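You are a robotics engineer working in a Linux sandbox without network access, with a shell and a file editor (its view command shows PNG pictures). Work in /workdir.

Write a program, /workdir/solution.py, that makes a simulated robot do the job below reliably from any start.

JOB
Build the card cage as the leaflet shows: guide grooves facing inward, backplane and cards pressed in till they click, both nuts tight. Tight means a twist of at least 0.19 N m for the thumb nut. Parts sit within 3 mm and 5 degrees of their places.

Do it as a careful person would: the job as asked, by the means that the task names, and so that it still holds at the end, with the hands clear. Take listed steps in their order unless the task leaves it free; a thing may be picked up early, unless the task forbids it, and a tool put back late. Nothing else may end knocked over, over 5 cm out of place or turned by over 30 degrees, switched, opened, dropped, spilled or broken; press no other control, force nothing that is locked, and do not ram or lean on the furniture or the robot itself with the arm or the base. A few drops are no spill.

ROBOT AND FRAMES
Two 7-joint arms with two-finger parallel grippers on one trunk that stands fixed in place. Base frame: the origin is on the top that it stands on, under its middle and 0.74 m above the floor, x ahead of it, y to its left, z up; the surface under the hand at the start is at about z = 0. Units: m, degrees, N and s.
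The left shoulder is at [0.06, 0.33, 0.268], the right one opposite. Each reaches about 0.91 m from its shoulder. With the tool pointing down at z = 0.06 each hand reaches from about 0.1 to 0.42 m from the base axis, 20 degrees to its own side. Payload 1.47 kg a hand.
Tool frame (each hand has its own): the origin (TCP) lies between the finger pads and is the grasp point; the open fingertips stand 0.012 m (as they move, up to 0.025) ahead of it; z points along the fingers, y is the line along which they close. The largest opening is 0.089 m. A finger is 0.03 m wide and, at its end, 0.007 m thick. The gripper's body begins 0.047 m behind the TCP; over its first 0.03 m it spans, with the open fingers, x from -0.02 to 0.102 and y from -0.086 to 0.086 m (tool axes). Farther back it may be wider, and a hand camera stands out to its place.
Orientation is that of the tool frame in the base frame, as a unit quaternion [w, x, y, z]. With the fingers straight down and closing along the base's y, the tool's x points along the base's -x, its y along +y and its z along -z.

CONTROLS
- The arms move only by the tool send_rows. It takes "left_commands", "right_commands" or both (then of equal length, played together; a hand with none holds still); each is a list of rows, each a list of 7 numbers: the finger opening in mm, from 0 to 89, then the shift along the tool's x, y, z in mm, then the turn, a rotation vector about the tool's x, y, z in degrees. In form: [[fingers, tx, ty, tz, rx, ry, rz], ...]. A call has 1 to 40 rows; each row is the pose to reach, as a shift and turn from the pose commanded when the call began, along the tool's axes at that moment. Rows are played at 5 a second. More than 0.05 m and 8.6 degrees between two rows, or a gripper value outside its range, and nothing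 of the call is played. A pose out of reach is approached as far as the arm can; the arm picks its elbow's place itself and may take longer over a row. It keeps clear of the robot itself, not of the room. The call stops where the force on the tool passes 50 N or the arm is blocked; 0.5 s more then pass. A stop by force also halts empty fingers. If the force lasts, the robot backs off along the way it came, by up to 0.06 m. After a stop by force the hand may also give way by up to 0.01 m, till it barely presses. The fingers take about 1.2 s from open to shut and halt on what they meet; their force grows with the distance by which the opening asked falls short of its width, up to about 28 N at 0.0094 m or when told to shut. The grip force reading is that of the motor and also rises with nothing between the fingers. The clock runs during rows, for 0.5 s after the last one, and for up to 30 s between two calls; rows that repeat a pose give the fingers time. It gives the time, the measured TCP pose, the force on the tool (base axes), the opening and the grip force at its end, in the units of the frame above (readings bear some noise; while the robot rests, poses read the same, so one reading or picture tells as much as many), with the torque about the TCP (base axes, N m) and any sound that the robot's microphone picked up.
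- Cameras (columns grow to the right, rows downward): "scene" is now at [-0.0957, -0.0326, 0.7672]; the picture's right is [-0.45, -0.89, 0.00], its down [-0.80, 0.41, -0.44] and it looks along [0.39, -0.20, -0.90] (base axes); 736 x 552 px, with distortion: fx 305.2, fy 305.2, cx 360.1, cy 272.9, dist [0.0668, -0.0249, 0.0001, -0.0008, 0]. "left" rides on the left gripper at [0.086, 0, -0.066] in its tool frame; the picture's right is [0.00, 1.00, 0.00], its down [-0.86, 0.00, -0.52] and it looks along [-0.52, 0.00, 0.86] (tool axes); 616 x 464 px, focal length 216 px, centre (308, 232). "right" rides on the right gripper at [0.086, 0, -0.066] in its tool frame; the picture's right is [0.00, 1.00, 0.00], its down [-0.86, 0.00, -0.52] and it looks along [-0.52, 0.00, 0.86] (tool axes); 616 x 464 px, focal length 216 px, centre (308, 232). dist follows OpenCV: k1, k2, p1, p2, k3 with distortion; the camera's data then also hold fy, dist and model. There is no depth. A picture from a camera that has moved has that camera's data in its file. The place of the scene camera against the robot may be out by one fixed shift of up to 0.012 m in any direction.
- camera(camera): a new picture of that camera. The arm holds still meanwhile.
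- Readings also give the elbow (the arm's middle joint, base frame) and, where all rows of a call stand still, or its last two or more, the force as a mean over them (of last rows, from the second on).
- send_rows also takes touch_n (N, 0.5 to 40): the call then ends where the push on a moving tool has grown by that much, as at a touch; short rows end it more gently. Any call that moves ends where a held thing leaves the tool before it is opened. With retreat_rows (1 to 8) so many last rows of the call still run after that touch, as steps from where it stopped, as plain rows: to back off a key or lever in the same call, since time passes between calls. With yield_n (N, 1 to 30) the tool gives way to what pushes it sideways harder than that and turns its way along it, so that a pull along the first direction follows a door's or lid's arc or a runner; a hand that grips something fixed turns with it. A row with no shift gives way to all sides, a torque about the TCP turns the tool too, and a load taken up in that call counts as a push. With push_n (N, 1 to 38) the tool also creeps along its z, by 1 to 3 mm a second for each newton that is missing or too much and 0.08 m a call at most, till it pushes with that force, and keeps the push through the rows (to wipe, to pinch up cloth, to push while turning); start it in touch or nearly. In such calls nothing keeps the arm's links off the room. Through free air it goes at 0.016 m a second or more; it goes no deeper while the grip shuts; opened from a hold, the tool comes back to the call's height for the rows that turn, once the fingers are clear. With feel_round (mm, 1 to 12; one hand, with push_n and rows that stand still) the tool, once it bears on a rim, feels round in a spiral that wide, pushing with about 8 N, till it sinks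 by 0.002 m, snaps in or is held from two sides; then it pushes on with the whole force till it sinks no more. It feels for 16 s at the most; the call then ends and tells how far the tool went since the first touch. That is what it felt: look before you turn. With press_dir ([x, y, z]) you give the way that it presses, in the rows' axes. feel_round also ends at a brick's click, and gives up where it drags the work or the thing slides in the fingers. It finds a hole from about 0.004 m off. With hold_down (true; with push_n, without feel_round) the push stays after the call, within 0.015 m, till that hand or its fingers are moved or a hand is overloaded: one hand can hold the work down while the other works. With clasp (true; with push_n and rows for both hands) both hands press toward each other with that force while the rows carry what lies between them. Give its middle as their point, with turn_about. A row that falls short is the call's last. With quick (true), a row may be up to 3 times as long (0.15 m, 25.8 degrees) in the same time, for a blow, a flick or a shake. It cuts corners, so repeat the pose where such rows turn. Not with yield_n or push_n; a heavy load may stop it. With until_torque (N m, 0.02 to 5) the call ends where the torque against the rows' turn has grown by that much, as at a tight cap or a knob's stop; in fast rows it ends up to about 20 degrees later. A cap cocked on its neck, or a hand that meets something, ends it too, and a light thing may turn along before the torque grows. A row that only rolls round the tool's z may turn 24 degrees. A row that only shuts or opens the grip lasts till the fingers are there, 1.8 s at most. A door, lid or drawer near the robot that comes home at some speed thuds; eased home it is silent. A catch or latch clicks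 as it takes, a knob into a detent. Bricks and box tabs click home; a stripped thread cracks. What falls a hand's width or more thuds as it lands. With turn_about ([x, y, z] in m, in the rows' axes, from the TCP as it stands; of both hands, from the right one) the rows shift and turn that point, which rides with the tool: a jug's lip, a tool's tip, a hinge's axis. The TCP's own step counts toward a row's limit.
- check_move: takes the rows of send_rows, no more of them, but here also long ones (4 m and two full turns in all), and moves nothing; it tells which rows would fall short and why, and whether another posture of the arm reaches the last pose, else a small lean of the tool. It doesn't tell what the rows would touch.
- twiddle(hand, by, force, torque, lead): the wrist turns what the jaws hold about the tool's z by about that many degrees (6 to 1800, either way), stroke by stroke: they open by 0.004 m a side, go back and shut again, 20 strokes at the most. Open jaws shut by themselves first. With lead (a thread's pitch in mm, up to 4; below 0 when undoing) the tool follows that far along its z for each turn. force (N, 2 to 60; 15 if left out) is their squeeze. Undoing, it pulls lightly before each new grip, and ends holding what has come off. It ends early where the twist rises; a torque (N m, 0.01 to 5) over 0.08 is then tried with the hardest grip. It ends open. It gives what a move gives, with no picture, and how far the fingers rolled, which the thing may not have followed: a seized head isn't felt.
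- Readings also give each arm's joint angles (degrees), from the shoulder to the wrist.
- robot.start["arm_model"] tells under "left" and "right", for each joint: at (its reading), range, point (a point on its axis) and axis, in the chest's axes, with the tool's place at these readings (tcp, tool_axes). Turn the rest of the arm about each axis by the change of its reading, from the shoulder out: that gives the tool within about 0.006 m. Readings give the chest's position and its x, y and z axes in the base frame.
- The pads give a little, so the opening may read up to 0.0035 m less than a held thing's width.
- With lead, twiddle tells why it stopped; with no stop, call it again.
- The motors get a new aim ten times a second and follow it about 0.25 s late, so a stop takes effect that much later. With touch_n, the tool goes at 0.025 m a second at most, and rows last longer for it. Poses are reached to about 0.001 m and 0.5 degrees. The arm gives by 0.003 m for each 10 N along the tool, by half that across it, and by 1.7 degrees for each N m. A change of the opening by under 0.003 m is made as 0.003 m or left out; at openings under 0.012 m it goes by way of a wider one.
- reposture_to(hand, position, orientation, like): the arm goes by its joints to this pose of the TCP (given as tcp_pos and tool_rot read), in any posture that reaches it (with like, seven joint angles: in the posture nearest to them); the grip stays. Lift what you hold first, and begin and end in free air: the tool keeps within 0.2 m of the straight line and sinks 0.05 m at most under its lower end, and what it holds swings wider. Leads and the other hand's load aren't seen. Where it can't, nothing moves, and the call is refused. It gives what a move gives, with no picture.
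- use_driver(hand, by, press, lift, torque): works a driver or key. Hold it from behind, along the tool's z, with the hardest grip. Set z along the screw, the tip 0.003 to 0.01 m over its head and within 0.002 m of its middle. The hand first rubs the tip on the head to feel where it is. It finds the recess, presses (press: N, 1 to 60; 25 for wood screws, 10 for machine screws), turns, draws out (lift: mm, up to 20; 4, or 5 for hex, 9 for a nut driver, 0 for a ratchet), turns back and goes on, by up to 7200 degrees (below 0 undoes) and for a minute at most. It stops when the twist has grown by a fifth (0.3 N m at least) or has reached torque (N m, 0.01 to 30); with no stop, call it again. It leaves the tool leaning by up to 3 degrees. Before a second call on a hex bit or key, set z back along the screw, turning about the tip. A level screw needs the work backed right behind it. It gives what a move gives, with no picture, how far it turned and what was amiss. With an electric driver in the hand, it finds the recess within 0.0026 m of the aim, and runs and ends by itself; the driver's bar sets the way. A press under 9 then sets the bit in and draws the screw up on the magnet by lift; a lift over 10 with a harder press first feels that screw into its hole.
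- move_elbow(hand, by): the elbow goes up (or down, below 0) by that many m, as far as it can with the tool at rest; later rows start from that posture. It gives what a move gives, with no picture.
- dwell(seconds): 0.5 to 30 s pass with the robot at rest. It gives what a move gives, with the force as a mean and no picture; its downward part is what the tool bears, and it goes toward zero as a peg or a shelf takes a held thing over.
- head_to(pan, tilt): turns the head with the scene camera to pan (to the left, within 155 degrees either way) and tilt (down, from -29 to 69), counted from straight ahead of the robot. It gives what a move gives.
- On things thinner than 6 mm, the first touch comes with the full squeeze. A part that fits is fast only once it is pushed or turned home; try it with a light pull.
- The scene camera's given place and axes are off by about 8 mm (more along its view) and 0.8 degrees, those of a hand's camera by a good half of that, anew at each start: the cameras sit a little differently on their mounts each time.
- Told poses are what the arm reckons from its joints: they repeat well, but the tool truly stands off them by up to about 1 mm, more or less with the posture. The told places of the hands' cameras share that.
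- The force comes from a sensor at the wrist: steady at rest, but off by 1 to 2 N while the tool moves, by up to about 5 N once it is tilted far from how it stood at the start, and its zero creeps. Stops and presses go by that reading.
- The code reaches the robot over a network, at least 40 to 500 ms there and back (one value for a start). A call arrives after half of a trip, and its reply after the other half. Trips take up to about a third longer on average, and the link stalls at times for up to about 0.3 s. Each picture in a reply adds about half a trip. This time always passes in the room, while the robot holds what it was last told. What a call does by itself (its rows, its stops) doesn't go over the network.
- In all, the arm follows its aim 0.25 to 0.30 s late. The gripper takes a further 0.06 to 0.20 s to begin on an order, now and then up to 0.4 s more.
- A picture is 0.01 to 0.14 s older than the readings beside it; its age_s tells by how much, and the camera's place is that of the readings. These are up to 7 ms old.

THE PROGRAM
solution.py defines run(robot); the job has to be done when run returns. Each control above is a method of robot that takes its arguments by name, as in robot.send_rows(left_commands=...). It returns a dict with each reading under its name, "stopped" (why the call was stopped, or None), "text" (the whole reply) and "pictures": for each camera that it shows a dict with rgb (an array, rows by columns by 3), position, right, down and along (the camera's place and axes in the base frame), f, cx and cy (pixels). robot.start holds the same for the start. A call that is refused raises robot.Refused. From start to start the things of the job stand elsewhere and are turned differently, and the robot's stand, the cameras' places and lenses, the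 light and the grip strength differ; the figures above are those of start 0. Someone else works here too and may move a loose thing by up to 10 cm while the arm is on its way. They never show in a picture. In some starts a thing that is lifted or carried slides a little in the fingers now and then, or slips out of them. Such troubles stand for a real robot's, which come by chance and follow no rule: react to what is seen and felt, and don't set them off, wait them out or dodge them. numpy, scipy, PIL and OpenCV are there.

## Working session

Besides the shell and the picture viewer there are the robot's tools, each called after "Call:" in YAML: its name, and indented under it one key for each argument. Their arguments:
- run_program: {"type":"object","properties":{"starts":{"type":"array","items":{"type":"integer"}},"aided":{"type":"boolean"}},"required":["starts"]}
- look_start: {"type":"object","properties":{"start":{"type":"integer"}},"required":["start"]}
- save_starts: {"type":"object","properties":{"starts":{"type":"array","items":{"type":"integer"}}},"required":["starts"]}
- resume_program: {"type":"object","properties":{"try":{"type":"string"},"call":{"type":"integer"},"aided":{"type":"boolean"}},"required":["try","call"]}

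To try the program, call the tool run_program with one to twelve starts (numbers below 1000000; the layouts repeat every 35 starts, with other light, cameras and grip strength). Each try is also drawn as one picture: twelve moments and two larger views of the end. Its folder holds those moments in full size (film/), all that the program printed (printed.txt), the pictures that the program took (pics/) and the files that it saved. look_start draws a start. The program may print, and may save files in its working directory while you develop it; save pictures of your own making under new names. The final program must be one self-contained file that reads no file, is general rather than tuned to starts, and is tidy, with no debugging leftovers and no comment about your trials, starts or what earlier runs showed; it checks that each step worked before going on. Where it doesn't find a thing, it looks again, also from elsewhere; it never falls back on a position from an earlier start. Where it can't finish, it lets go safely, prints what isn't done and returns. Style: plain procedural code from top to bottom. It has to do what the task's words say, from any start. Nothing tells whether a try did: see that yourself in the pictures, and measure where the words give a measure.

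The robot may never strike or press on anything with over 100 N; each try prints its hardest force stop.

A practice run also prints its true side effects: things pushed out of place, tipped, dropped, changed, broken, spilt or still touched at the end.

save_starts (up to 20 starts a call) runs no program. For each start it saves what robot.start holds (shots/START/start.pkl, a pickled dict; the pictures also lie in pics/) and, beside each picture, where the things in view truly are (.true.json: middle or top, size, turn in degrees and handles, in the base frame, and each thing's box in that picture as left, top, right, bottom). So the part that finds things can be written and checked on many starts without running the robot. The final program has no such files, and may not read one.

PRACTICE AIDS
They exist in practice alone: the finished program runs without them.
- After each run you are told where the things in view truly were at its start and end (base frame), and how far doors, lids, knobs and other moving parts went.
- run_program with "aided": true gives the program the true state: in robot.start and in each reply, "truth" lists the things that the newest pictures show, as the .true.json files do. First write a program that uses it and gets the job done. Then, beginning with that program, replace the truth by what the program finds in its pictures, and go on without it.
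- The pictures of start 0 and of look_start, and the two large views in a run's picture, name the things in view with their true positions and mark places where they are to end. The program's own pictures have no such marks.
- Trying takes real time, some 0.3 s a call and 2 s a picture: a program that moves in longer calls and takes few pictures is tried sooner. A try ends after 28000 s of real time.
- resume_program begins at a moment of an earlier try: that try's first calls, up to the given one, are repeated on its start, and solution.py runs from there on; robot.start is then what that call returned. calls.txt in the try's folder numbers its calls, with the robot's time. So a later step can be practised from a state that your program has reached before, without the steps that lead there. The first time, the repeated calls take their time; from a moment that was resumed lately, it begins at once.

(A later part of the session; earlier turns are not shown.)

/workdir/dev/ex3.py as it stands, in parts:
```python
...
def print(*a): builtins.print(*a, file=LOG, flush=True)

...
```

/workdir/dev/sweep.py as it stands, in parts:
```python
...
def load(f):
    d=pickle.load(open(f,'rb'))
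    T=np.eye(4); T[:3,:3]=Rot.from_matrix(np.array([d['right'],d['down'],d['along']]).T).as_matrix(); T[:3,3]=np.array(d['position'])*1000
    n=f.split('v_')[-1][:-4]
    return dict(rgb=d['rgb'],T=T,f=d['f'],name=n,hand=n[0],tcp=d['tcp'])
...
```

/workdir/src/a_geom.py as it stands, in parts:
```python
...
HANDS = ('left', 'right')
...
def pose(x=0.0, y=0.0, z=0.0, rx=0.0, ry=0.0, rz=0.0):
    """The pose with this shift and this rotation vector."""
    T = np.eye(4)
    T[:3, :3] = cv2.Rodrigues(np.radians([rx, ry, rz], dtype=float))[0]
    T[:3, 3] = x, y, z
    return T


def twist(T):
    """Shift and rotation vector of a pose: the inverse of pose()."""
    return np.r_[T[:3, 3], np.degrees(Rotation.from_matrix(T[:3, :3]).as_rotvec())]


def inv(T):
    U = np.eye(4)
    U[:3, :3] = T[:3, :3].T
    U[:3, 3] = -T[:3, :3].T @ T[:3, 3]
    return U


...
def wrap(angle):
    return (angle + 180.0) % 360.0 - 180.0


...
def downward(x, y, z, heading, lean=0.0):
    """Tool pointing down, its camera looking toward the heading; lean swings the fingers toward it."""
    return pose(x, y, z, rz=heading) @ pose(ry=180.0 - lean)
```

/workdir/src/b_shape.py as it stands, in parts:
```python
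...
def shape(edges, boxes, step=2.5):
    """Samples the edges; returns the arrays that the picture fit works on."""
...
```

View /workdir/pics/a.png

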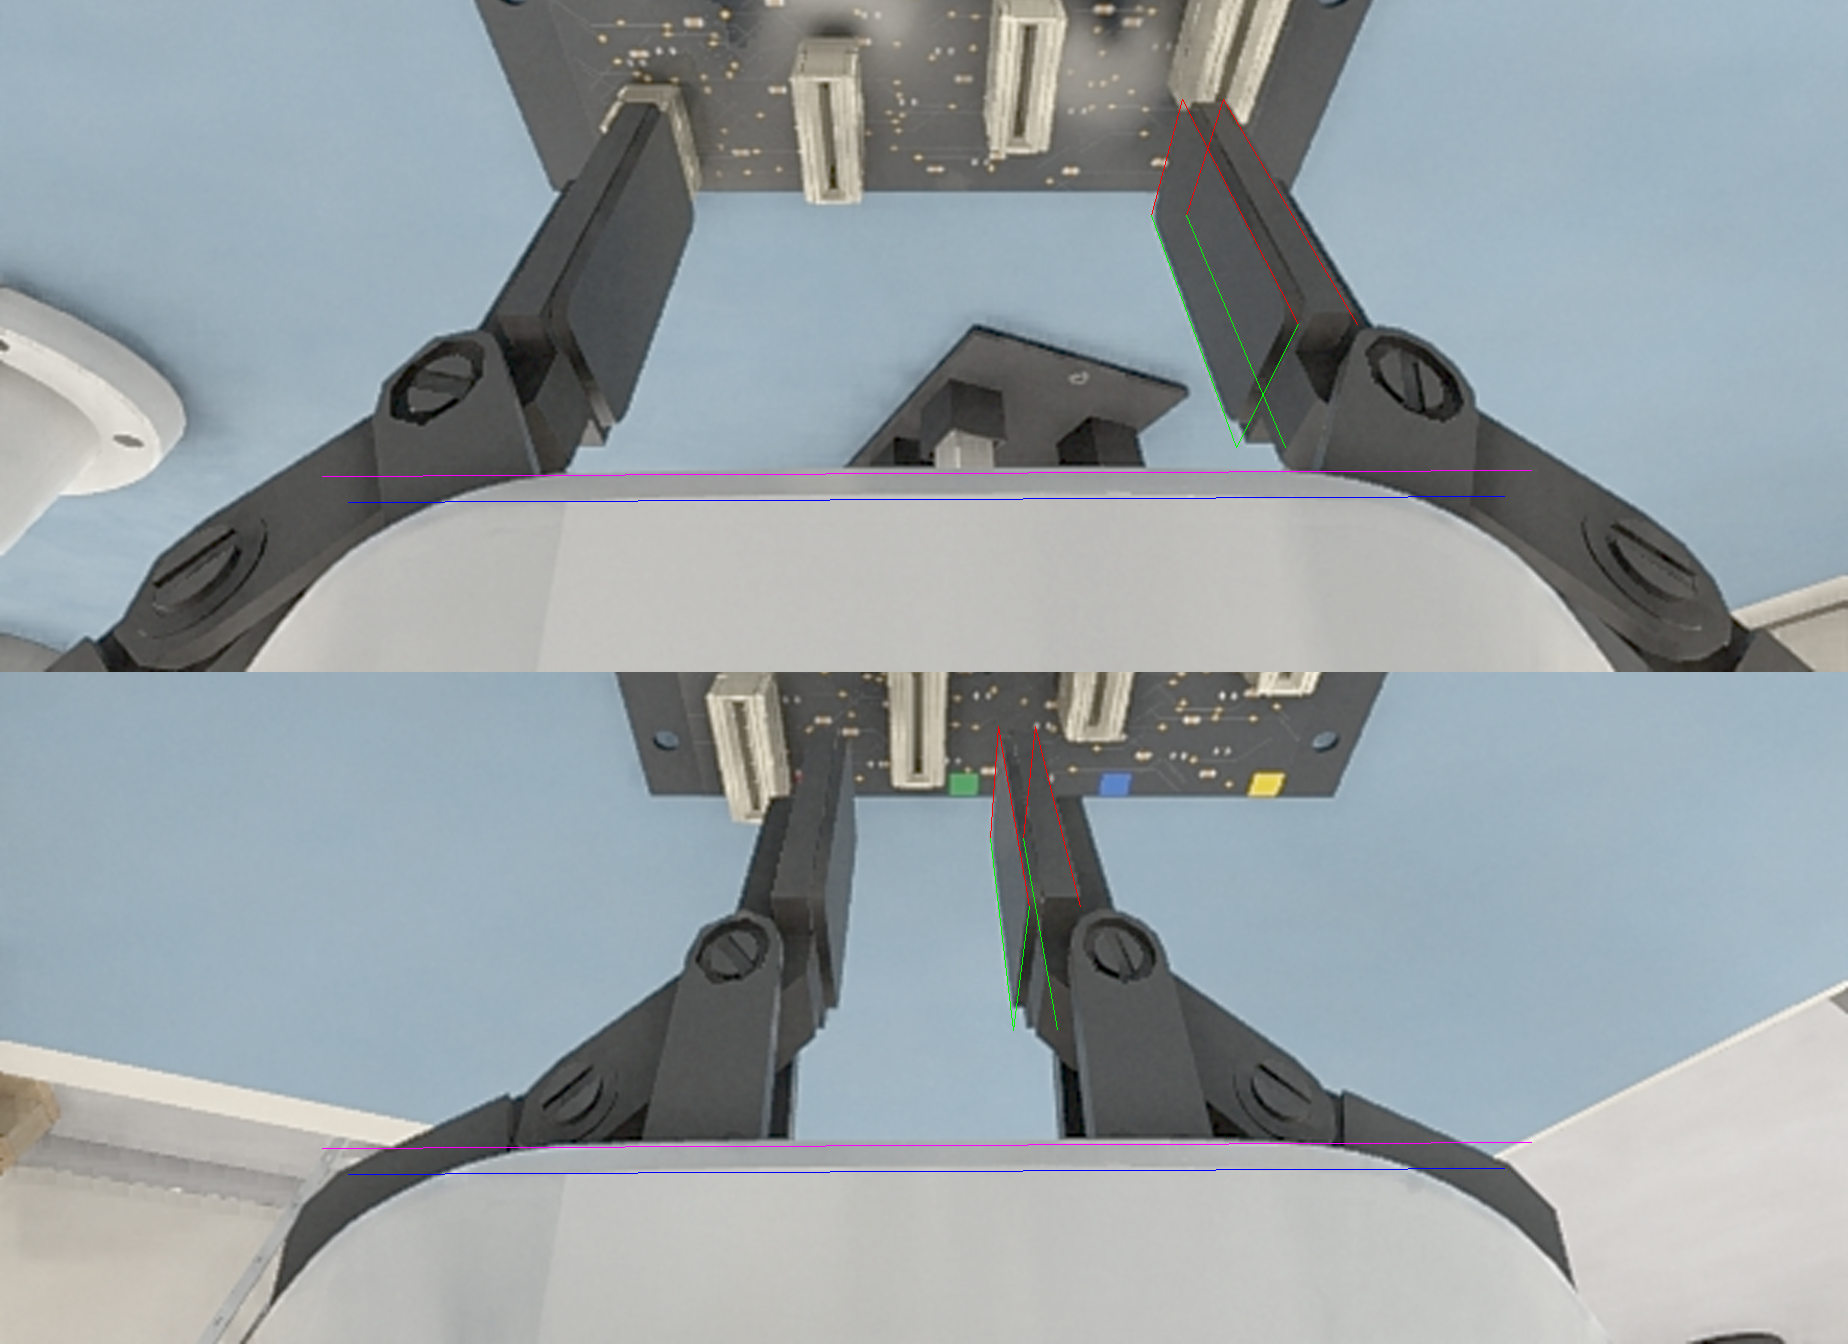

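```bash
cd /workdir; df -h . | tail -1; du -sh runs shots; ls runs/009_start9/pics | head -4; cat runs/009_start9/pics/$(ls runs/009_start9/pics | grep json | head -1) | head -c 700; echo
cat > src/c_arm.py <<'E'


# ---------------------------------------------------------------- the arms

SHOULDER = {'left': np.array([60.0, 330.0, 268.0]), 'right': np.array([60.0, -330.0, 268.0])}
MIRROR = {'left': np.array([-1, 1, -1, 1, -1, 1, -1]), 'right': np.ones(7)}
UPPER_ARM, FOREARM, WRIST = np.array([52.5, 0, 293]), np.array([-77.5, 0, 342.5]), np.array([-76, 0, 246.8])
JOINT_RANGE = np.array([[-150, -100, -100, 36, -85, -60, -160], [150, 113, 100, 177, 85, 150, 160]])


def turns(axis, angles):
    """Rotation matrices about the y (1) or z (2) axis; the angles are in radians."""
    R = np.zeros(np.shape(angles) + (3, 3))
    u, v = (axis + 1) % 3, (axis + 2) % 3
    R[..., axis, axis] = 1
    R[..., u, u] = R[..., v, v] = np.cos(angles)
    R[..., v, u] = np.sin(angles)
    R[..., u, v] = -np.sin(angles)
    return R


def tool_at(hand, joints):
    q = np.radians(joints * MIRROR[hand])
    upper = turns(2, q[0]) @ turns(1, q[1]) @ turns(2, q[2])
    fore = upper @ turns(1, q[3])
    wrist = fore @ turns(2, q[4]) @ turns(1, q[5])
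    T = np.eye(4)
    T[:3, :3] = wrist @ turns(2, q[6] + np.pi)
    T[:3, 3] = SHOULDER[hand] + upper @ UPPER_ARM + fore @ FOREARM + wrist @ WRIST
    return T


def postures(hand, T, rolls):
    """The joint angles that give the pose for each angle of the last joint, and how awkward each is."""
    wrist = T[:3, :3] @ turns(2, -np.radians(rolls) - np.pi)
    span = T[:3, 3] - wrist @ WRIST - SHOULDER[hand]
    a, b = np.linalg.norm(UPPER_ARM), np.linalg.norm(FOREARM)
    with np.errstate(invalid='ignore', divide='ignore'):
        q4 = np.arccos(((span ** 2).sum(1) - a * a - b * b) / (2 * a * b))
        q4 += np.arcsin(UPPER_ARM[0] / a) - np.arcsin(FOREARM[0] / b)
        bent = turns(1, -q4) @ UPPER_ARM + FOREARM
        seen = np.einsum('nij,ni->nj', wrist, span)
        q5 = np.arcsin(-seen[:, 1] / bent[:, 0])
    q6 = np.arctan2(bent[:, 0] * np.cos(q5), bent[:, 2]) - np.arctan2(seen[:, 0], seen[:, 2])
    upper = wrist @ turns(1, -q6) @ turns(2, -q5) @ turns(1, -q4)
    side = np.where(upper[:, 2, 0] > 0, -1, 1)
    q1 = np.arctan2(side * upper[:, 1, 2], side * upper[:, 0, 2])
    q2 = side * np.arccos(np.clip(upper[:, 2, 2], -1, 1))
    q3 = np.arctan2(side * upper[:, 2, 1], -side * upper[:, 2, 0])
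    q = np.c_[wrap(np.degrees(np.c_[q1, q2, q3, q4, q5, q6])), rolls]
    fine = ((q >= JOINT_RANGE[0]) & (q <= JOINT_RANGE[1])).all(1)
    return q * MIRROR[hand], np.where(fine, abs(q[:, 2]) + 0.5 * abs(q[:, 4]), np.inf)


def posture(hand, T):
    """The elbow-up posture that holds the tool at the pose, or None."""
    rolls = np.arange(JOINT_RANGE[0, 6], JOINT_RANGE[1, 6] + 1, 2.0)
    q, awkward = postures(hand, T, rolls)
    if np.isfinite(awkward.min()):
        q, awkward = postures(hand, T, rolls[awkward.argmin()] + np.linspace(-2, 2, 81))
    return q[awkward.argmin()] if awkward.min() < 70 else None


def bearing(hand, T):
    """Distance and direction of a pose from the arm's own column."""
    x, y = T[:2, 3] - SHOULDER[hand][:2]
    return np.hypot(x, y), np.degrees(np.arctan2(y, x))


def upright(hand, distance, direction, height, roll=0.0):
    """Tool down at that distance and direction from the column; with no roll the camera looks at the column."""
    x, y = SHOULDER[hand][:2] + distance * np.array([np.cos(np.radians(direction)), np.sin(np.radians(direction))])
    return downward(x, y, height, direction + 180 + roll)


def fingertip(gap):
    """How far the fingertips stand ahead of the tool's origin."""
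    return np.sqrt(55.0 ** 2 - (gap / 2 - 8.95) ** 2) - 30.04
E
python3 - <<'E'
import pickle,time
for f in ('a_geom','c_arm'): exec(open(f'/workdir/src/{f}.py').read())
np.set_printoptions(precision=1,suppress=True,linewidth=150)
err=[]
for s in range(35):
    d=pickle.load(open(f'/workdir/shots/{s}/start.pkl','rb'))
    for h in HANDS: err.append(np.linalg.norm(tool_at(h,np.array(d[h+'_joint angles']))[:3,3]-np.array(d[h+'_tcp_pos'])*1000))
print('fk err',max(err))
t=time.time()
for h in HANDS:
  for a in [(200,100,330,0),(300,-37,330,150),(215,0,28,0),(190,0,28,0),(180,0,28,90),(700,20,140,30),(715,20,140,30),(130,0,150,0),(340,10,300,0)]:
    T=upright(h,*a); q=posture(h,T); print(h,a,q,None if q is None else twist(inv(T)@tool_at(h,q)))
print((time.time()-t)/18)
for r in (120,140,160,180,200):
    print(r,[[ (lambda q:'-' if q is None else f'{q[2]:.0f}/{q[4]:.0f}')(posture('right',upright('right',r,0,28,roll)@pose(ry=-lean))) for lean in (-20,-10,0,10,20,30)] for roll in (0,45,90)])
E
```

```text
/dev/vda        252G  1.9G   80G   3% /
324M	runs
146M	shots
387_right.json
387_right.png
391_right.json
391_right.png
{"position": [0.4197, 0.2246, 0.2452], "right": [0.9837, -0.1795, -0.0007], "down": [-0.1531, -0.841, 0.5189], "along": [-0.0937, -0.5104, -0.8548], "f": 216.1, "cx": 308.0, "cy": 232.0, "age_s": 0.029}
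fk err 1.0151179617891612
left (200, 100, 330, 0) [-100.   -55.7   -0.   141.9   -0.    93.9   -0. ] [-0. -0.  0.  0. -0.  0.]
left (300, -37, 330, 150) [ 37.  -35.   -0.  131.4  -0.   83.6 150. ] [-0.  0. -0. -0. -0. -0.]
left (215, 0, 28, 0) None None
left (190, 0, 28, 0) None None
left (180, 0, 28, 90) None None
left (700, 20, 140, 30) [-20.   56.3   0.   46.5  -0.   77.2  30. ] [-0.  0.  0. -0. -0.  0.]
left (715, 20, 140, 30) None None
left (130, 0, 150, 0) None None
left (340, 10, 300, 0) [-10.  -27.2   0.  130.9  -0.   76.3  -0. ] [-0.  0.  0.  0. -0.  0.]
right (200, 100, 330, 0) [100.  -55.7   0.  141.9   0.   93.9   0. ] [-0. -0.  0.  0. -0.  0.]
right (300, -37, 330, 150) [ -37.   -35.     0.   131.4    0.    83.6 -150. ] [-0. -0. -0. -0. -0.  0.]
right (215, 0, 28, 0) None None
right (190, 0, 28, 0) None None
right (180, 0, 28, 90) None None
right (700, 20, 140, 30) [ 20.   56.3  -0.   46.5   0.   77.2 -30. ] [-0.  0.  0. -0. -0.  0.]
right (715, 20, 140, 30) None None
right (130, 0, 150, 0) None None
right (340, 10, 300, 0) [ 10.  -27.2  -0.  130.9   0.   76.3   0. ] [-0.  0.  0.  0. -0.  0.]
0.000611318482293023
120 [['-', '-', '-', '-', '-', '0/0'], ['-', '-', '-', '-', '-', '0/-16'], ['-', '-', '-', '-', '-', '-']]
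140 [['-', '-', '-', '-', '-14/-8', '0/0'], ['-', '-', '-', '-', '-', '-0/-17'], ['-', '-', '-', '-', '-', '-']]
160 [['-', '-', '-', '-', '0/0', '0/0'], ['-', '-', '-', '-', '0/-16', '-0/-18'], ['-', '-', '-', '-', '-', '-']]
180 [['-', '-', '-', '-38/-28', '0/0', '0/0'], ['-', '-', '-', '-', '0/-17', '0/-19'], ['-', '-', '-', '-', '-', '0/-41']]
200 [['-', '-', '-', '0/0', '0/0', '0/0'], ['-', '-', '-', '0/-12', '0/-17', '-0/-20'], ['14/44', '-', '-', '-', '-14/-44', '0/-43']]
```

```bash
cd /workdir; sed -i 's/\[150, 113, 100, 177, 85, 150, 160\]/[150, 115, 100, 178.5, 85, 150, 160]/' src/c_arm.py
python3 - <<'E'
import pickle
exec(open(f'/workdir/src/a_geom.py').read())
np.set_printoptions(precision=2,suppress=True,linewidth=150)
MOUNT = np.array([[0, -0.85585, -0.51723, 86.45], [1, 0, 0, 0], [0, -0.51723, 0.85585, -66.1], [0, 0, 0, 1]])
o=[];fs=set()
for s in range(35):
    d=pickle.load(open(f'/workdir/shots/{s}/start.pkl','rb'))
    for h in HANDS:
        p=d[h]; C=np.eye(4); C[:3,:3]=np.array([p['right'],p['down'],p['along']]).T; C[:3,3]=np.array(p['position'])*1000
        T=np.eye(4); T[:3,:3]=Rotation.from_quat(np.roll(d[h+'_tool_rot'],-1)).as_matrix(); T[:3,3]=np.array(d[h+'_tcp_pos'])*1000
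        o.append(twist(inv(T)@C@inv(MOUNT))); fs.add((p['f'],p['cx'],p['cy'],p['rgb'].shape,tuple(sorted(p))))
print(np.mean(o,0),np.std(o,0),np.abs(o).max(0)); print(fs)
print(twist(MOUNT), twist(pose(rz=90)@pose(rx=-31.147)),twist(pose(ry=-31.147)@pose(rz=90)))
E
cat > dev/survey0.py <<'E'
MOUNT = pose(86.45, 0, -66.1, ry=-31.147) @ pose(rz=90)
state = {}
def call(name, **a):
    r = getattr(state['robot'], name)(**a)
    if name != 'camera': state['reply'] = r
    return r
def tool(hand):
    r = state['reply']; T = np.eye(4)
    T[:3, :3] = Rotation.from_quat(np.roll(r[hand + '_tool_rot'], -1)).as_matrix(); T[:3, 3] = np.array(r[hand + '_tcp_pos']) * 1000
    return T
def fly(hand, T):
    try:
        call('reposture_to', hand=hand, position=(T[:3, 3] / 1000).tolist(), orientation=np.roll(Rotation.from_matrix(T[:3, :3]).as_quat(), 1).tolist(), like=posture(hand, T).tolist())
    except state['robot'].Refused as e:
        print('refused', hand, twist(T).round(), e)
    if state['reply']['stopped']: print(state['reply']['stopped'])
def run(robot):
    state.update(robot=robot, reply=robot.start)
    side = {'left': 1, 'right': -1}
    for hand in HANDS:
        T = tool(hand)
        if T[2, 3] < 320:
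            n = int(np.ceil((330 - T[2, 3]) / 45))
            call('send_rows', **{hand + '_commands': [[89, 0, 0, (T[2, 3] - 330) * (k + 1) / n, 0, 0, 0] for k in range(n)]})
    def park(hand):
        fly(hand, upright(hand, 210, bearing(hand, tool(hand))[1], 330)); fly(hand, upright(hand, 210, 105 * side[hand], 330)); fly(hand, upright(hand, 380, 105 * side[hand], 300))
    park('right')
    for hand in HANDS:
        if hand == 'right': fly(hand, upright(hand, 210, 105 * side[hand], 330))
        fly(hand, upright(hand, 210, bearing(hand, tool(hand))[1] if hand == 'left' else -37 * side[hand], 330))
        for roll in range(-150, 151, 60):
            fly(hand, upright(hand, 300, -37 * side[hand], 330, roll)); call('camera', camera=hand)
        if hand == 'left': park(hand)
E
cat > dev/tap.py <<'E'


# ================================================================ development tap (not part of the final program)
import pickle as _pickle, re as _re, traceback as _tb, time as _time
np.set_printoptions(precision=2, suppress=True, linewidth=200)
_LOG = open('log.txt', 'w')
def _log(*a):
    _LOG.write(' '.join(str(x) for x in a) + '\n'); _LOG.flush()
def _strip(r):
    d = {k: v for k, v in r.items() if k != 'pictures'}
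    d['pictures'] = {c: {**{k: v for k, v in p.items() if k != 'rgb'}, 'png': cv2.imencode('.png', p['rgb'])[1]} for c, p in (r.get('pictures') or {}).items() if c != 'scene'}
    return d
class _Tap:
    def __init__(self, robot):
        self._r = robot; self.start = robot.start; self.Refused = robot.Refused; self.n = 0
        self.f = open('tape.pkl', 'wb'); _pickle.dump(('start', {}, _strip(robot.start)), self.f)
    def __getattr__(self, name):
        def f(**a):
            try:
                r = getattr(self._r, name)(**a)
            except self.Refused as e:
                _pickle.dump((name, a, str(e)), self.f); self.f.flush(); _log(f'  [{self.n}] {name} REFUSED', e); raise
            self.n += 1
            _pickle.dump((name, a, _strip(r)), self.f); self.f.flush()
            h = a.get('hand') or a.get('camera') or ('left' if 'left_commands' in a else 'right')
            if h + '_tcp_pos' in r and name != 'check_move':
                x = ' | '.join(l for l in r['text'].split('\n') if not _re.match(r'(time_s|left_|right_|chest|head pan|left joints|right joints|stops so)', l))
                o = {k: v for k, v in a.items() if k in ('touch_n', 'by', 'torque', 'until_torque', 'push_n')}
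                _log(f"  [{self.n}] {r['time_s']:.0f}s {name[:4]} {h[0]} {o or ''} p={np.array(r[h + '_tcp_pos']) * 1000} F={r[h + '_wrist_force']} M={r[h + '_moment']} g={r[h + '_finger_gap'] * 1000:.1f} {('STOP ' + r['stopped'][:90]) if r['stopped'] else ''} {x[:170]}")
            else:
                _log(f'  [{self.n}] {name} {h}', r['text'][:200] if name == 'check_move' else '')
            return r
        return f
_run = run
def run(robot):
    t = _time.process_time()
    try:
        _run(_Tap(robot))
    except Exception:
        _log(_tb.format_exc()); print(_tb.format_exc()[-600:])
    _log('cpu', _time.process_time() - t)
E
cat src/a_geom.py src/c_arm.py dev/survey0.py dev/tap.py > solution.py; python3 -m py_compile solution.py
```

```text
Traceback (most recent call last):
  File "<stdin>", line 9, in <module>
KeyError: 'left'
```

Call:
run_program:
  starts: [0,2,6,8,13,14,15,17,23,26,30,31]
  aided: true

```text
start 0: the program ran to its end; ended at 56 s after 35 calls; force stops 0; side effects: none; picture: runs/010_start0/film.png
truly, at the start (base frame, m): cage chassis middle [0.266, -0.231, 0.064], turned -9.0 degrees; card guide middle [0.349, 0.055, 0.048], turned 90.0 degrees; card guide middle [0.349, 0.015, 0.048], turned 90.0 degrees; card guide middle [0.349, -0.025, 0.048], turned 90.0 degrees; card guide middle [0.349, -0.065, 0.048], turned 90.0 degrees; card guide middle [0.401, 0.055, 0.048], turned -90.0 degrees; card guide middle [0.401, 0.015, 0.048], turned -90.0 degrees; card guide middle [0.401, -0.025, 0.048], turned -90.0 degrees; card guide middle [0.401, -0.065, 0.048], turned -90.0 degrees; hold-down bar middle [0.09, -0.587, 0.006], turned 98.0 degrees; backplane middle [0.167, 0.083, 0.008], turned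 -126.0 degrees; green card middle [0.345, -0.434, 0.053], turned -90.0 degrees; blue card middle [0.345, -0.566, 0.053], turned -90.0 degrees; yellow card middle [0.345, -0.478, 0.053], turned -90.0 degrees; thumb nut middle [0.223, -0.399, 0.007], turned 77.0 degrees; thumb nut middle [0.194, -0.501, 0.007], turned -46.0 degrees
truly, at the end (base frame, m): cage chassis middle [0.266, -0.231, 0.064], turned -9.0 degrees; card guide middle [0.349, 0.055, 0.048], turned 90.0 degrees; card guide middle [0.349, 0.015, 0.048], turned 90.0 degrees; card guide middle [0.349, -0.025, 0.048], turned 90.0 degrees; card guide middle [0.349, -0.065, 0.048], turned 90.0 degrees; card guide middle [0.401, 0.055, 0.048], turned -90.0 degrees; card guide middle [0.401, 0.015, 0.048], turned -90.0 degrees; card guide middle [0.401, -0.025, 0.048], turned -90.0 degrees; card guide middle [0.401, -0.065, 0.048], turned -90.0 degrees; hold-down bar middle [0.09, -0.587, 0.006], turned 98.0 degrees; backplane middle [0.167, 0.083, 0.008], turned -126.0 degrees; red card middle [0.345, -0.522, 0.053], turned -90.0 degrees; green card middle [0.345, -0.434, 0.053], turned -90.0 degrees; blue card middle [0.345, -0.566, 0.053], turned -90.0 degrees; yellow card middle [0.345, -0.478, 0.053], turned -90.0 degrees; thumb nut middle [0.223, -0.399, 0.007], turned 77.0 degrees

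start 2: the program ran to its end; ended at 54 s after 35 calls; force stops 0; side effects: none; picture: runs/010_start2/film.png
truly, at the start (base frame, m): cage chassis middle [0.223, -0.367, 0.064], turned 84.0 degrees; card guide middle [0.349, -0.045, 0.048], turned 90.0 degrees; card guide middle [0.349, -0.085, 0.048], turned 90.0 degrees; card guide middle [0.349, -0.125, 0.048], turned 90.0 degrees; card guide middle [0.349, -0.165, 0.048], turned 90.0 degrees; card guide middle [0.401, -0.045, 0.048], turned -90.0 degrees; card guide middle [0.401, -0.085, 0.048], turned -90.0 degrees; card guide middle [0.401, -0.125, 0.048], turned -90.0 degrees; card guide middle [0.401, -0.165, 0.048], turned -90.0 degrees; hold-down bar middle [0.134, -0.665, 0.006], turned 175.0 degrees; backplane middle [0.147, -0.117, 0.008], turned -40.0 degrees; red card middle [0.345, -0.622, 0.053], turned -90.0 degrees; blue card middle [0.345, -0.666, 0.053], turned -90.0 degrees; yellow card middle [0.345, -0.578, 0.053], turned -90.0 degrees; thumb nut middle [0.464, -0.669, 0.007], turned 177.0 degrees; thumb nut middle [0.145, -0.829, 0.007], turned -92.0 degrees
truly, at the end (base frame, m): cage chassis middle [0.223, -0.367, 0.064], turned 84.0 degrees; card guide middle [0.349, -0.045, 0.048], turned 90.0 degrees; card guide middle [0.349, -0.085, 0.048], turned 90.0 degrees; card guide middle [0.349, -0.125, 0.048], turned 90.0 degrees; card guide middle [0.349, -0.165, 0.048], turned 90.0 degrees; card guide middle [0.401, -0.045, 0.048], turned -90.0 degrees; card guide middle [0.401, -0.085, 0.048], turned -90.0 degrees; card guide middle [0.401, -0.125, 0.048], turned -90.0 degrees; card guide middle [0.401, -0.165, 0.048], turned -90.0 degrees; hold-down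 bar middle [0.134, -0.665, 0.006], turned 175.0 degrees; backplane middle [0.147, -0.117, 0.008], turned -40.0 degrees; red card middle [0.345, -0.622, 0.053], turned -90.0 degrees; green card middle [0.345, -0.534, 0.053], turned -90.0 degrees; blue card middle [0.345, -0.666, 0.053], turned -90.0 degrees; yellow card middle [0.345, -0.578, 0.053], turned -90.0 degrees; thumb nut middle [0.464, -0.669, 0.007], turned 177.0 degrees

start 6: the program ran to its end; ended at 54 s after 35 calls; force stops 0; side effects: none; picture: runs/010_start6/film.png
truly, at the start (base frame, m): cage chassis middle [0.413, -0.29, 0.064], turned 37.0 degrees; card guide middle [0.208, 0.003, 0.048], turned 135.0 degrees; card guide middle [0.236, -0.025, 0.048], turned 135.0 degrees; card guide middle [0.264, -0.054, 0.048], turned 135.0 degrees; card guide middle [0.293, -0.082, 0.048], turned 135.0 degrees; card guide middle [0.245, 0.04, 0.048], turned -45.0 degrees; card guide middle [0.273, 0.011, 0.048], turned -45.0 degrees; card guide middle [0.301, -0.017, 0.048], turned -45.0 degrees; card guide middle [0.33, -0.045, 0.048], turned -45.0 degrees; hold-down bar middle [0.467, -0.624, 0.006], turned -172.0 degrees; backplane middle [0.187, -0.213, 0.008], turned -1.0 degrees; red card middle [0.613, -0.408, 0.053], turned -45.0 degrees; green card middle [0.551, -0.346, 0.053], turned -45.0 degrees; blue card middle [0.644, -0.439, 0.053], turned -45.0 degrees; yellow card middle [0.582, -0.377, 0.053], turned -45.0 degrees; thumb nut middle [0.622, -0.65, 0.007], turned 81.0 degrees
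truly, at the end (base frame, m): cage chassis middle [0.413, -0.29, 0.064], turned 37.0 degrees; card guide middle [0.208, 0.003, 0.048], turned 135.0 degrees; card guide middle [0.236, -0.025, 0.048], turned 135.0 degrees; card guide middle [0.264, -0.054, 0.048], turned 135.0 degrees; card guide middle [0.293, -0.082, 0.048], turned 135.0 degrees; card guide middle [0.245, 0.04, 0.048], turned -45.0 degrees; card guide middle [0.273, 0.011, 0.048], turned -45.0 degrees; card guide middle [0.301, -0.017, 0.048], turned -45.0 degrees; card guide middle [0.33, -0.045, 0.048], turned -45.0 degrees; hold-down bar middle [0.467, -0.624, 0.006], turned -172.0 degrees; backplane middle [0.187, -0.213, 0.008], turned -1.0 degrees; red card middle [0.613, -0.408, 0.053], turned -45.0 degrees; green card middle [0.551, -0.346, 0.053], turned -45.0 degrees; blue card middle [0.644, -0.439, 0.053], turned -45.0 degrees; yellow card middle [0.582, -0.377, 0.053], turned -45.0 degrees; thumb nut middle [0.622, -0.65, 0.007], turned 81.0 degrees

start 8: the program ran to its end; ended at 56 s after 35 calls; force stops 0; side effects: none; picture: runs/010_start8/film.png
truly, at the start (base frame, m): cage chassis middle [0.359, -0.268, 0.064], turned -24.0 degrees; card guide middle [0.208, 0.003, 0.048], turned 135.0 degrees; card guide middle [0.236, -0.025, 0.048], turned 135.0 degrees; card guide middle [0.264, -0.054, 0.048], turned 135.0 degrees; card guide middle [0.293, -0.082, 0.048], turned 135.0 degrees; card guide middle [0.245, 0.04, 0.048], turned -45.0 degrees; card guide middle [0.273, 0.011, 0.048], turned -45.0 degrees; card guide middle [0.301, -0.017, 0.048], turned -45.0 degrees; card guide middle [0.33, -0.045, 0.048], turned -45.0 degrees; hold-down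 bar middle [0.364, -0.61, 0.006], turned 124.0 degrees; backplane middle [0.127, -0.123, 0.008], turned -164.0 degrees; red card middle [0.613, -0.408, 0.053], turned -45.0 degrees; green card middle [0.551, -0.346, 0.053], turned -45.0 degrees; blue card middle [0.644, -0.439, 0.053], turned -45.0 degrees; yellow card middle [0.582, -0.377, 0.053], turned -45.0 degrees; thumb nut middle [0.815, -0.455, 0.007], turned -110.0 degrees
truly, at the end (base frame, m): cage chassis middle [0.359, -0.268, 0.064], turned -24.0 degrees; card guide middle [0.208, 0.003, 0.048], turned 135.0 degrees; card guide middle [0.236, -0.025, 0.048], turned 135.0 degrees; card guide middle [0.264, -0.054, 0.048], turned 135.0 degrees; card guide middle [0.293, -0.082, 0.048], turned 135.0 degrees; card guide middle [0.245, 0.04, 0.048], turned -45.0 degrees; card guide middle [0.273, 0.011, 0.048], turned -45.0 degrees; card guide middle [0.301, -0.017, 0.048], turned -45.0 degrees; card guide middle [0.33, -0.045, 0.048], turned -45.0 degrees; hold-down bar middle [0.364, -0.61, 0.006], turned 124.0 degrees; backplane middle [0.127, -0.123, 0.008], turned -164.0 degrees; red card middle [0.613, -0.408, 0.053], turned -45.0 degrees; green card middle [0.551, -0.346, 0.053], turned -45.0 degrees; blue card middle [0.644, -0.439, 0.053], turned -45.0 degrees; yellow card middle [0.582, -0.377, 0.053], turned -45.0 degrees; thumb nut middle [0.815, -0.455, 0.007], turned -110.0 degrees

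start 13: the program ran to its end; ended at 61 s after 35 calls; force stops 0; side effects: none; picture: runs/010_start13/film.png
truly, at the start (base frame, m): cage chassis middle [0.308, 0.259, 0.064], turned 130.0 degrees; card guide middle [0.349, 0.555, 0.048], turned 90.0 degrees; card guide middle [0.349, 0.515, 0.048], turned 90.0 degrees; card guide middle [0.349, 0.475, 0.048], turned 90.0 degrees; card guide middle [0.349, 0.435, 0.048], turned 90.0 degrees; card guide middle [0.401, 0.555, 0.048], turned -90.0 degrees; card guide middle [0.401, 0.515, 0.048], turned -90.0 degrees; card guide middle [0.401, 0.475, 0.048], turned -90.0 degrees; card guide middle [0.401, 0.435, 0.048], turned -90.0 degrees; hold-down bar middle [0.301, -0.131, 0.006], turned 165.0 degrees; backplane middle [0.091, 0.501, 0.008], turned 84.0 degrees; red card middle [0.345, -0.022, 0.053], turned -90.0 degrees; green card middle [0.345, 0.066, 0.053], turned -90.0 degrees; blue card middle [0.345, -0.066, 0.053], turned -90.0 degrees; yellow card middle [0.345, 0.022, 0.053], turned -90.0 degrees; thumb nut middle [0.315, -0.206, 0.007], turned 23.0 degrees
truly, at the end (base frame, m): cage chassis middle [0.308, 0.259, 0.064], turned 130.0 degrees; card guide middle [0.349, 0.435, 0.048], turned 90.0 degrees; card guide middle [0.401, 0.475, 0.048], turned -90.0 degrees; card guide middle [0.401, 0.435, 0.048], turned -90.0 degrees; hold-down bar middle [0.301, -0.131, 0.006], turned 165.0 degrees; backplane middle [0.091, 0.501, 0.008], turned 84.0 degrees; red card middle [0.345, -0.022, 0.053], turned -90.0 degrees; green card middle [0.345, 0.066, 0.053], turned -90.0 degrees; blue card middle [0.345, -0.066, 0.053], turned -90.0 degrees; yellow card middle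 [0.345, 0.022, 0.053], turned -90.0 degrees; thumb nut middle [0.315, -0.206, 0.007], turned 23.0 degrees; thumb nut middle [0.082, 0.12, 0.007], turned -55.0 degrees

start 14: the program ran to its end; ended at 60 s after 34 calls; force stops 0; side effects: none; picture: runs/010_start14/film.png
truly, at the start (base frame, m): cage chassis middle [0.28, 0.337, 0.064], turned -3.0 degrees; card guide middle [0.349, 0.655, 0.048], turned 90.0 degrees; card guide middle [0.349, 0.615, 0.048], turned 90.0 degrees; card guide middle [0.349, 0.575, 0.048], turned 90.0 degrees; card guide middle [0.349, 0.535, 0.048], turned 90.0 degrees; card guide middle [0.401, 0.655, 0.048], turned -90.0 degrees; card guide middle [0.401, 0.615, 0.048], turned -90.0 degrees; card guide middle [0.401, 0.575, 0.048], turned -90.0 degrees; card guide middle [0.401, 0.535, 0.048], turned -90.0 degrees; hold-down bar middle [0.176, 0.132, 0.006], turned -118.0 degrees; backplane middle [0.124, 0.523, 0.008], turned 141.0 degrees; red card middle [0.345, 0.078, 0.053], turned -90.0 degrees; green card middle [0.345, 0.166, 0.053], turned -90.0 degrees; blue card middle [0.345, 0.034, 0.053], turned -90.0 degrees; yellow card middle [0.345, 0.122, 0.053], turned -90.0 degrees; thumb nut middle [0.272, -0.09, 0.007], turned -48.0 degrees
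truly, at the end (base frame, m): cage chassis middle [0.28, 0.337, 0.064], turned -3.0 degrees; hold-down bar middle [0.176, 0.132, 0.006], turned -118.0 degrees; backplane middle [0.124, 0.523, 0.008], turned 141.0 degrees; red card middle [0.345, 0.078, 0.053], turned -90.0 degrees; green card middle [0.345, 0.166, 0.053], turned -90.0 degrees; blue card middle [0.345, 0.034, 0.053], turned -90.0 degrees; yellow card middle [0.345, 0.122, 0.053], turned -90.0 degrees; thumb nut middle [0.272, -0.09, 0.007], turned -48.0 degrees; thumb nut middle [0.427, -0.062, 0.007], turned -91.0 degrees

start 15: the program ran to its end; ended at 66 s after 33 calls; force stops 0; side effects: none; picture: runs/010_start15/film.png
truly, at the start (base frame, m): cage chassis middle [0.23, 0.165, 0.064], turned 178.0 degrees; card guide middle [0.299, 0.505, 0.048], turned 90.0 degrees; card guide middle [0.299, 0.465, 0.048], turned 90.0 degrees; card guide middle [0.299, 0.425, 0.048], turned 90.0 degrees; card guide middle [0.299, 0.385, 0.048], turned 90.0 degrees; card guide middle [0.351, 0.505, 0.048], turned -90.0 degrees; card guide middle [0.351, 0.465, 0.048], turned -90.0 degrees; card guide middle [0.351, 0.425, 0.048], turned -90.0 degrees; card guide middle [0.351, 0.385, 0.048], turned -90.0 degrees; hold-down bar middle [0.043, -0.084, 0.006], turned 3.0 degrees; backplane middle [0.116, 0.462, 0.008], turned 166.0 degrees; red card middle [0.295, -0.072, 0.053], turned -90.0 degrees; green card middle [0.295, 0.016, 0.053], turned -90.0 degrees; blue card middle [0.295, -0.116, 0.053], turned -90.0 degrees; yellow card middle [0.295, -0.028, 0.053], turned -90.0 degrees; thumb nut middle [0.12, 0.006, 0.007], turned 11.0 degrees
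truly, at the end (base frame, m): cage chassis middle [0.23, 0.165, 0.064], turned 178.0 degrees; card guide middle [0.299, 0.425, 0.048], turned 90.0 degrees; card guide middle [0.299, 0.385, 0.048], turned 90.0 degrees; card guide middle [0.351, 0.465, 0.048], turned -90.0 degrees; card guide middle [0.351, 0.425, 0.048], turned -90.0 degrees; card guide middle [0.351, 0.385, 0.048], turned -90.0 degrees; hold-down bar middle [0.043, -0.084, 0.006], turned 3.0 degrees; backplane middle [0.116, 0.462, 0.008], turned 166.0 degrees; red card middle [0.295, -0.072, 0.053], turned -90.0 degrees; green card middle [0.295, 0.016, 0.053], turned -90.0 degrees; blue card middle [0.295, -0.116, 0.053], turned -90.0 degrees; yellow card middle [0.295, -0.028, 0.053], turned -90.0 degrees; thumb nut middle [0.12, 0.006, 0.007], turned 11.0 degrees; thumb nut middle [0.137, -0.178, 0.007], turned -132.0 degrees; leaflet middle [0.527, 0.082, 0.133], turned -103.0 degrees

start 17: the program ran to its end; ended at 56 s after 33 calls; force stops 0; side effects: none; picture: runs/010_start17/film.png
truly, at the start (base frame, m): cage chassis middle [0.271, 0.201, 0.064], turned -8.0 degrees; card guide middle [0.568, 0.358, 0.048], turned 45.0 degrees; card guide middle [0.54, 0.33, 0.048], turned 45.0 degrees; card guide middle [0.512, 0.301, 0.048], turned 45.0 degrees; card guide middle [0.484, 0.273, 0.048], turned 45.0 degrees; card guide middle [0.605, 0.321, 0.048], turned -135.0 degrees; card guide middle [0.577, 0.293, 0.048], turned -135.0 degrees; card guide middle [0.549, 0.265, 0.048], turned -135.0 degrees; card guide middle [0.52, 0.236, 0.048], turned -135.0 degrees; hold-down bar middle [0.01, 0.172, 0.006], turned -55.0 degrees; backplane middle [0.407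, 0.493, 0.008], turned 33.0 degrees; red card middle [0.158, -0.047, 0.053], turned -135.0 degrees; green card middle [0.22, 0.015, 0.053], turned -135.0 degrees; blue card middle [0.127, -0.079, 0.053], turned -135.0 degrees; yellow card middle [0.189, -0.016, 0.053], turned -135.0 degrees; thumb nut middle [0.044, -0.143, 0.007], turned -141.0 degrees
truly, at the end (base frame, m): cage chassis middle [0.271, 0.201, 0.064], turned -8.0 degrees; card guide middle [0.568, 0.358, 0.048], turned 45.0 degrees; card guide middle [0.54, 0.33, 0.048], turned 45.0 degrees; card guide middle [0.512, 0.301, 0.048], turned 45.0 degrees; card guide middle [0.484, 0.273, 0.048], turned 45.0 degrees; card guide middle [0.605, 0.321, 0.048], turned -135.0 degrees; card guide middle [0.577, 0.293, 0.048], turned -135.0 degrees; card guide middle [0.549, 0.265, 0.048], turned -135.0 degrees; card guide middle [0.52, 0.236, 0.048], turned -135.0 degrees; hold-down bar middle [0.01, 0.172, 0.006], turned -55.0 degrees; backplane middle [0.407, 0.493, 0.008], turned 33.0 degrees; red card middle [0.158, -0.047, 0.053], turned -135.0 degrees; green card middle [0.22, 0.015, 0.053], turned -135.0 degrees; blue card middle [0.127, -0.079, 0.053], turned -135.0 degrees; yellow card middle [0.189, -0.016, 0.053], turned -135.0 degrees; thumb nut middle [0.044, -0.143, 0.007], turned -141.0 degrees

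start 23: the program ran to its end; ended at 60 s after 35 calls; force stops 0; side effects: none; picture: runs/010_start23/film.png
truly, at the start (base frame, m): cage chassis middle [0.339, 0.024, 0.064], turned 16.0 degrees; card guide middle [0.349, 0.355, 0.048], turned 90.0 degrees; card guide middle [0.349, 0.315, 0.048], turned 90.0 degrees; card guide middle [0.349, 0.275, 0.048], turned 90.0 degrees; card guide middle [0.349, 0.235, 0.048], turned 90.0 degrees; card guide middle [0.401, 0.355, 0.048], turned -90.0 degrees; card guide middle [0.401, 0.315, 0.048], turned -90.0 degrees; card guide middle [0.401, 0.275, 0.048], turned -90.0 degrees; card guide middle [0.401, 0.235, 0.048], turned -90.0 degrees; hold-down bar middle [0.215, -0.234, 0.006], turned -85.0 degrees; backplane middle [0.077, 0.173, 0.008], turned -158.0 degrees; red card middle [0.345, -0.222, 0.053], turned -90.0 degrees; green card middle [0.345, -0.134, 0.053], turned -90.0 degrees; blue card middle [0.345, -0.266, 0.053], turned -90.0 degrees; yellow card middle [0.345, -0.178, 0.053], turned -90.0 degrees; thumb nut middle [0.504, -0.356, 0.007], turned 167.0 degrees
truly, at the end (base frame, m): cage chassis middle [0.339, 0.024, 0.064], turned 16.0 degrees; card guide middle [0.349, 0.355, 0.048], turned 90.0 degrees; card guide middle [0.349, 0.315, 0.048], turned 90.0 degrees; card guide middle [0.349, 0.275, 0.048], turned 90.0 degrees; card guide middle [0.349, 0.235, 0.048], turned 90.0 degrees; card guide middle [0.401, 0.355, 0.048], turned -90.0 degrees; card guide middle [0.401, 0.315, 0.048], turned -90.0 degrees; card guide middle [0.401, 0.275, 0.048], turned -90.0 degrees; card guide middle [0.401, 0.235, 0.048], turned -90.0 degrees; hold-down bar middle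 [0.215, -0.234, 0.006], turned -85.0 degrees; backplane middle [0.077, 0.173, 0.008], turned -158.0 degrees; red card middle [0.345, -0.222, 0.053], turned -90.0 degrees; green card middle [0.345, -0.134, 0.053], turned -90.0 degrees; blue card middle [0.345, -0.266, 0.053], turned -90.0 degrees; yellow card middle [0.345, -0.178, 0.053], turned -90.0 degrees; thumb nut middle [0.504, -0.356, 0.007], turned 167.0 degrees

start 26: the program ran to its end; ended at 64 s after 35 calls; force stops 0; side effects: none; picture: runs/010_start26/film.png
truly, at the start (base frame, m): cage chassis middle [0.274, -0.224, 0.064], turned 50.0 degrees; card guide middle [0.137, 0.074, 0.048], turned 135.0 degrees; card guide middle [0.165, 0.045, 0.048], turned 135.0 degrees; card guide middle [0.194, 0.017, 0.048], turned 135.0 degrees; card guide middle [0.222, -0.011, 0.048], turned 135.0 degrees; card guide middle [0.174, 0.11, 0.048], turned -45.0 degrees; card guide middle [0.202, 0.082, 0.048], turned -45.0 degrees; card guide middle [0.23, 0.054, 0.048], turned -45.0 degrees; card guide middle [0.259, 0.026, 0.048], turned -45.0 degrees; hold-down bar middle [0.304, -0.492, 0.006], turned -42.0 degrees; backplane middle [0.12, -0.101, 0.008], turned -147.0 degrees; red card middle [0.543, -0.337, 0.053], turned -45.0 degrees; green card middle [0.48, -0.275, 0.053], turned -45.0 degrees; blue card middle [0.574, -0.368, 0.053], turned -45.0 degrees; yellow card middle [0.511, -0.306, 0.053], turned -45.0 degrees; thumb nut middle [0.692, -0.195, 0.007], turned -168.0 degrees
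truly, at the end (base frame, m): cage chassis middle [0.274, -0.224, 0.064], turned 50.0 degrees; card guide middle [0.137, 0.074, 0.048], turned 135.0 degrees; card guide middle [0.165, 0.045, 0.048], turned 135.0 degrees; card guide middle [0.194, 0.017, 0.048], turned 135.0 degrees; card guide middle [0.222, -0.011, 0.048], turned 135.0 degrees; card guide middle [0.174, 0.11, 0.048], turned -45.0 degrees; card guide middle [0.202, 0.082, 0.048], turned -45.0 degrees; card guide middle [0.23, 0.054, 0.048], turned -45.0 degrees; card guide middle [0.259, 0.026, 0.048], turned -45.0 degrees; hold-down bar middle [0.304, -0.492, 0.006], turned -42.0 degrees; backplane middle [0.12, -0.101, 0.008], turned -147.0 degrees; red card middle [0.543, -0.337, 0.053], turned -45.0 degrees; green card middle [0.48, -0.275, 0.053], turned -45.0 degrees; blue card middle [0.574, -0.368, 0.053], turned -45.0 degrees; yellow card middle [0.511, -0.306, 0.053], turned -45.0 degrees; thumb nut middle [0.692, -0.195, 0.007], turned -168.0 degrees

start 30: the program ran to its end; ended at 59 s after 35 calls; force stops 0; side effects: none; picture: runs/010_start30/film.png
truly, at the start (base frame, m): cage chassis middle [0.451, -0.251, 0.064], turned -123.0 degrees; card guide middle [0.208, 0.003, 0.048], turned 135.0 degrees; card guide middle [0.236, -0.025, 0.048], turned 135.0 degrees; card guide middle [0.264, -0.054, 0.048], turned 135.0 degrees; card guide middle [0.293, -0.082, 0.048], turned 135.0 degrees; card guide middle [0.245, 0.04, 0.048], turned -45.0 degrees; card guide middle [0.273, 0.011, 0.048], turned -45.0 degrees; card guide middle [0.301, -0.017, 0.048], turned -45.0 degrees; card guide middle [0.33, -0.045, 0.048], turned -45.0 degrees; hold-down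 bar middle [0.364, -0.527, 0.006], turned 118.0 degrees; backplane middle [0.152, -0.197, 0.008], turned 142.0 degrees; red card middle [0.613, -0.408, 0.053], turned -45.0 degrees; green card middle [0.551, -0.346, 0.053], turned -45.0 degrees; blue card middle [0.644, -0.439, 0.053], turned -45.0 degrees; yellow card middle [0.582, -0.377, 0.053], turned -45.0 degrees; thumb nut middle [0.742, -0.405, 0.007], turned 57.0 degrees
truly, at the end (base frame, m): cage chassis middle [0.451, -0.251, 0.064], turned -123.0 degrees; card guide middle [0.208, 0.003, 0.048], turned 135.0 degrees; card guide middle [0.236, -0.025, 0.048], turned 135.0 degrees; card guide middle [0.264, -0.054, 0.048], turned 135.0 degrees; card guide middle [0.293, -0.082, 0.048], turned 135.0 degrees; card guide middle [0.245, 0.04, 0.048], turned -45.0 degrees; card guide middle [0.273, 0.011, 0.048], turned -45.0 degrees; card guide middle [0.301, -0.017, 0.048], turned -45.0 degrees; card guide middle [0.33, -0.045, 0.048], turned -45.0 degrees; hold-down bar middle [0.364, -0.527, 0.006], turned 118.0 degrees; backplane middle [0.152, -0.197, 0.008], turned 142.0 degrees; red card middle [0.613, -0.408, 0.053], turned -45.0 degrees; green card middle [0.551, -0.346, 0.053], turned -45.0 degrees; blue card middle [0.644, -0.439, 0.053], turned -45.0 degrees; yellow card middle [0.582, -0.377, 0.053], turned -45.0 degrees; thumb nut middle [0.742, -0.405, 0.007], turned 57.0 degrees

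start 31: the program ran to its end; ended at 54 s after 33 calls; force stops 0; side effects: none; picture: runs/010_start31/film.png
truly, at the start (base frame, m): cage chassis middle [0.319, -0.413, 0.064], turned -85.0 degrees; card guide middle [0.208, 0.003, 0.048], turned 135.0 degrees; card guide middle [0.236, -0.025, 0.048], turned 135.0 degrees; card guide middle [0.264, -0.054, 0.048], turned 135.0 degrees; card guide middle [0.293, -0.082, 0.048], turned 135.0 degrees; card guide middle [0.245, 0.04, 0.048], turned -45.0 degrees; card guide middle [0.273, 0.011, 0.048], turned -45.0 degrees; card guide middle [0.301, -0.017, 0.048], turned -45.0 degrees; card guide middle [0.33, -0.045, 0.048], turned -45.0 degrees; hold-down bar middle [0.668, -0.61, 0.006], turned -36.0 degrees; backplane middle [0.178, -0.201, 0.008], turned -106.0 degrees; red card middle [0.613, -0.408, 0.053], turned -45.0 degrees; green card middle [0.551, -0.346, 0.053], turned -45.0 degrees; blue card middle [0.644, -0.439, 0.053], turned -45.0 degrees; yellow card middle [0.582, -0.377, 0.053], turned -45.0 degrees; thumb nut middle [0.521, -0.485, 0.007], turned 153.0 degrees
truly, at the end (base frame, m): cage chassis middle [0.319, -0.413, 0.064], turned -85.0 degrees; card guide middle [0.208, 0.003, 0.048], turned 135.0 degrees; card guide middle [0.236, -0.025, 0.048], turned 135.0 degrees; card guide middle [0.264, -0.054, 0.048], turned 135.0 degrees; card guide middle [0.293, -0.082, 0.048], turned 135.0 degrees; card guide middle [0.245, 0.04, 0.048], turned -45.0 degrees; card guide middle [0.273, 0.011, 0.048], turned -45.0 degrees; card guide middle [0.301, -0.017, 0.048], turned -45.0 degrees; card guide middle [0.33, -0.045, 0.048], turned -45.0 degrees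; hold-down bar middle [0.668, -0.61, 0.006], turned -36.0 degrees; backplane middle [0.178, -0.201, 0.008], turned -106.0 degrees; red card middle [0.613, -0.408, 0.053], turned -45.0 degrees; green card middle [0.551, -0.346, 0.053], turned -45.0 degrees; blue card middle [0.644, -0.439, 0.053], turned -45.0 degrees; yellow card middle [0.582, -0.377, 0.053], turned -45.0 degrees; thumb nut middle [0.521, -0.485, 0.007], turned 153.0 degrees
```

```bash
cd /workdir; ls runs; cut -c1-150 runs/010_start0/log.txt | tail -12
```

```text
003_start1
004_start0
005_start23
006_start9
007_start9
008_start9
009_start9
010_start0
010_start13
010_start14
010_start15
010_start17
010_start2
010_start23
010_start26
010_start30
010_start31
010_start6
010_start8
  [25] camera right 
  [26] 47s repo r  p=[ 300.  -149.8  329.8] F=[0.1, 0.0, 0.0] M=[-0.02, 0.0, 0.01] g=88.8  
  [27] camera right 
  [28] 49s repo r  p=[ 300.  -150.   329.7] F=[0.3, 0.3, 0.2] M=[-0.05, 0.03, 0.02] g=88.8  
  [29] camera right 
  [30] 51s repo r  p=[ 299.8 -149.8  329.6] F=[0.1, 0.1, 0.0] M=[-0.02, 0.01, 0.0] g=88.8  
  [31] camera right 
  [32] 54s repo r  p=[ 299.8 -149.8  330.2] F=[0.1, 0.3, 0.0] M=[-0.05, 0.02, 0.0] g=88.8  
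  [33] camera right 
  [34] 56s repo r  p=[ 299.7 -149.6  330. ] F=[0.0, 0.2, 0.2] M=[-0.03, 0.01, 0.01] g=88.8  
  [35] camera right 
cpu 0.44577024000000004
```

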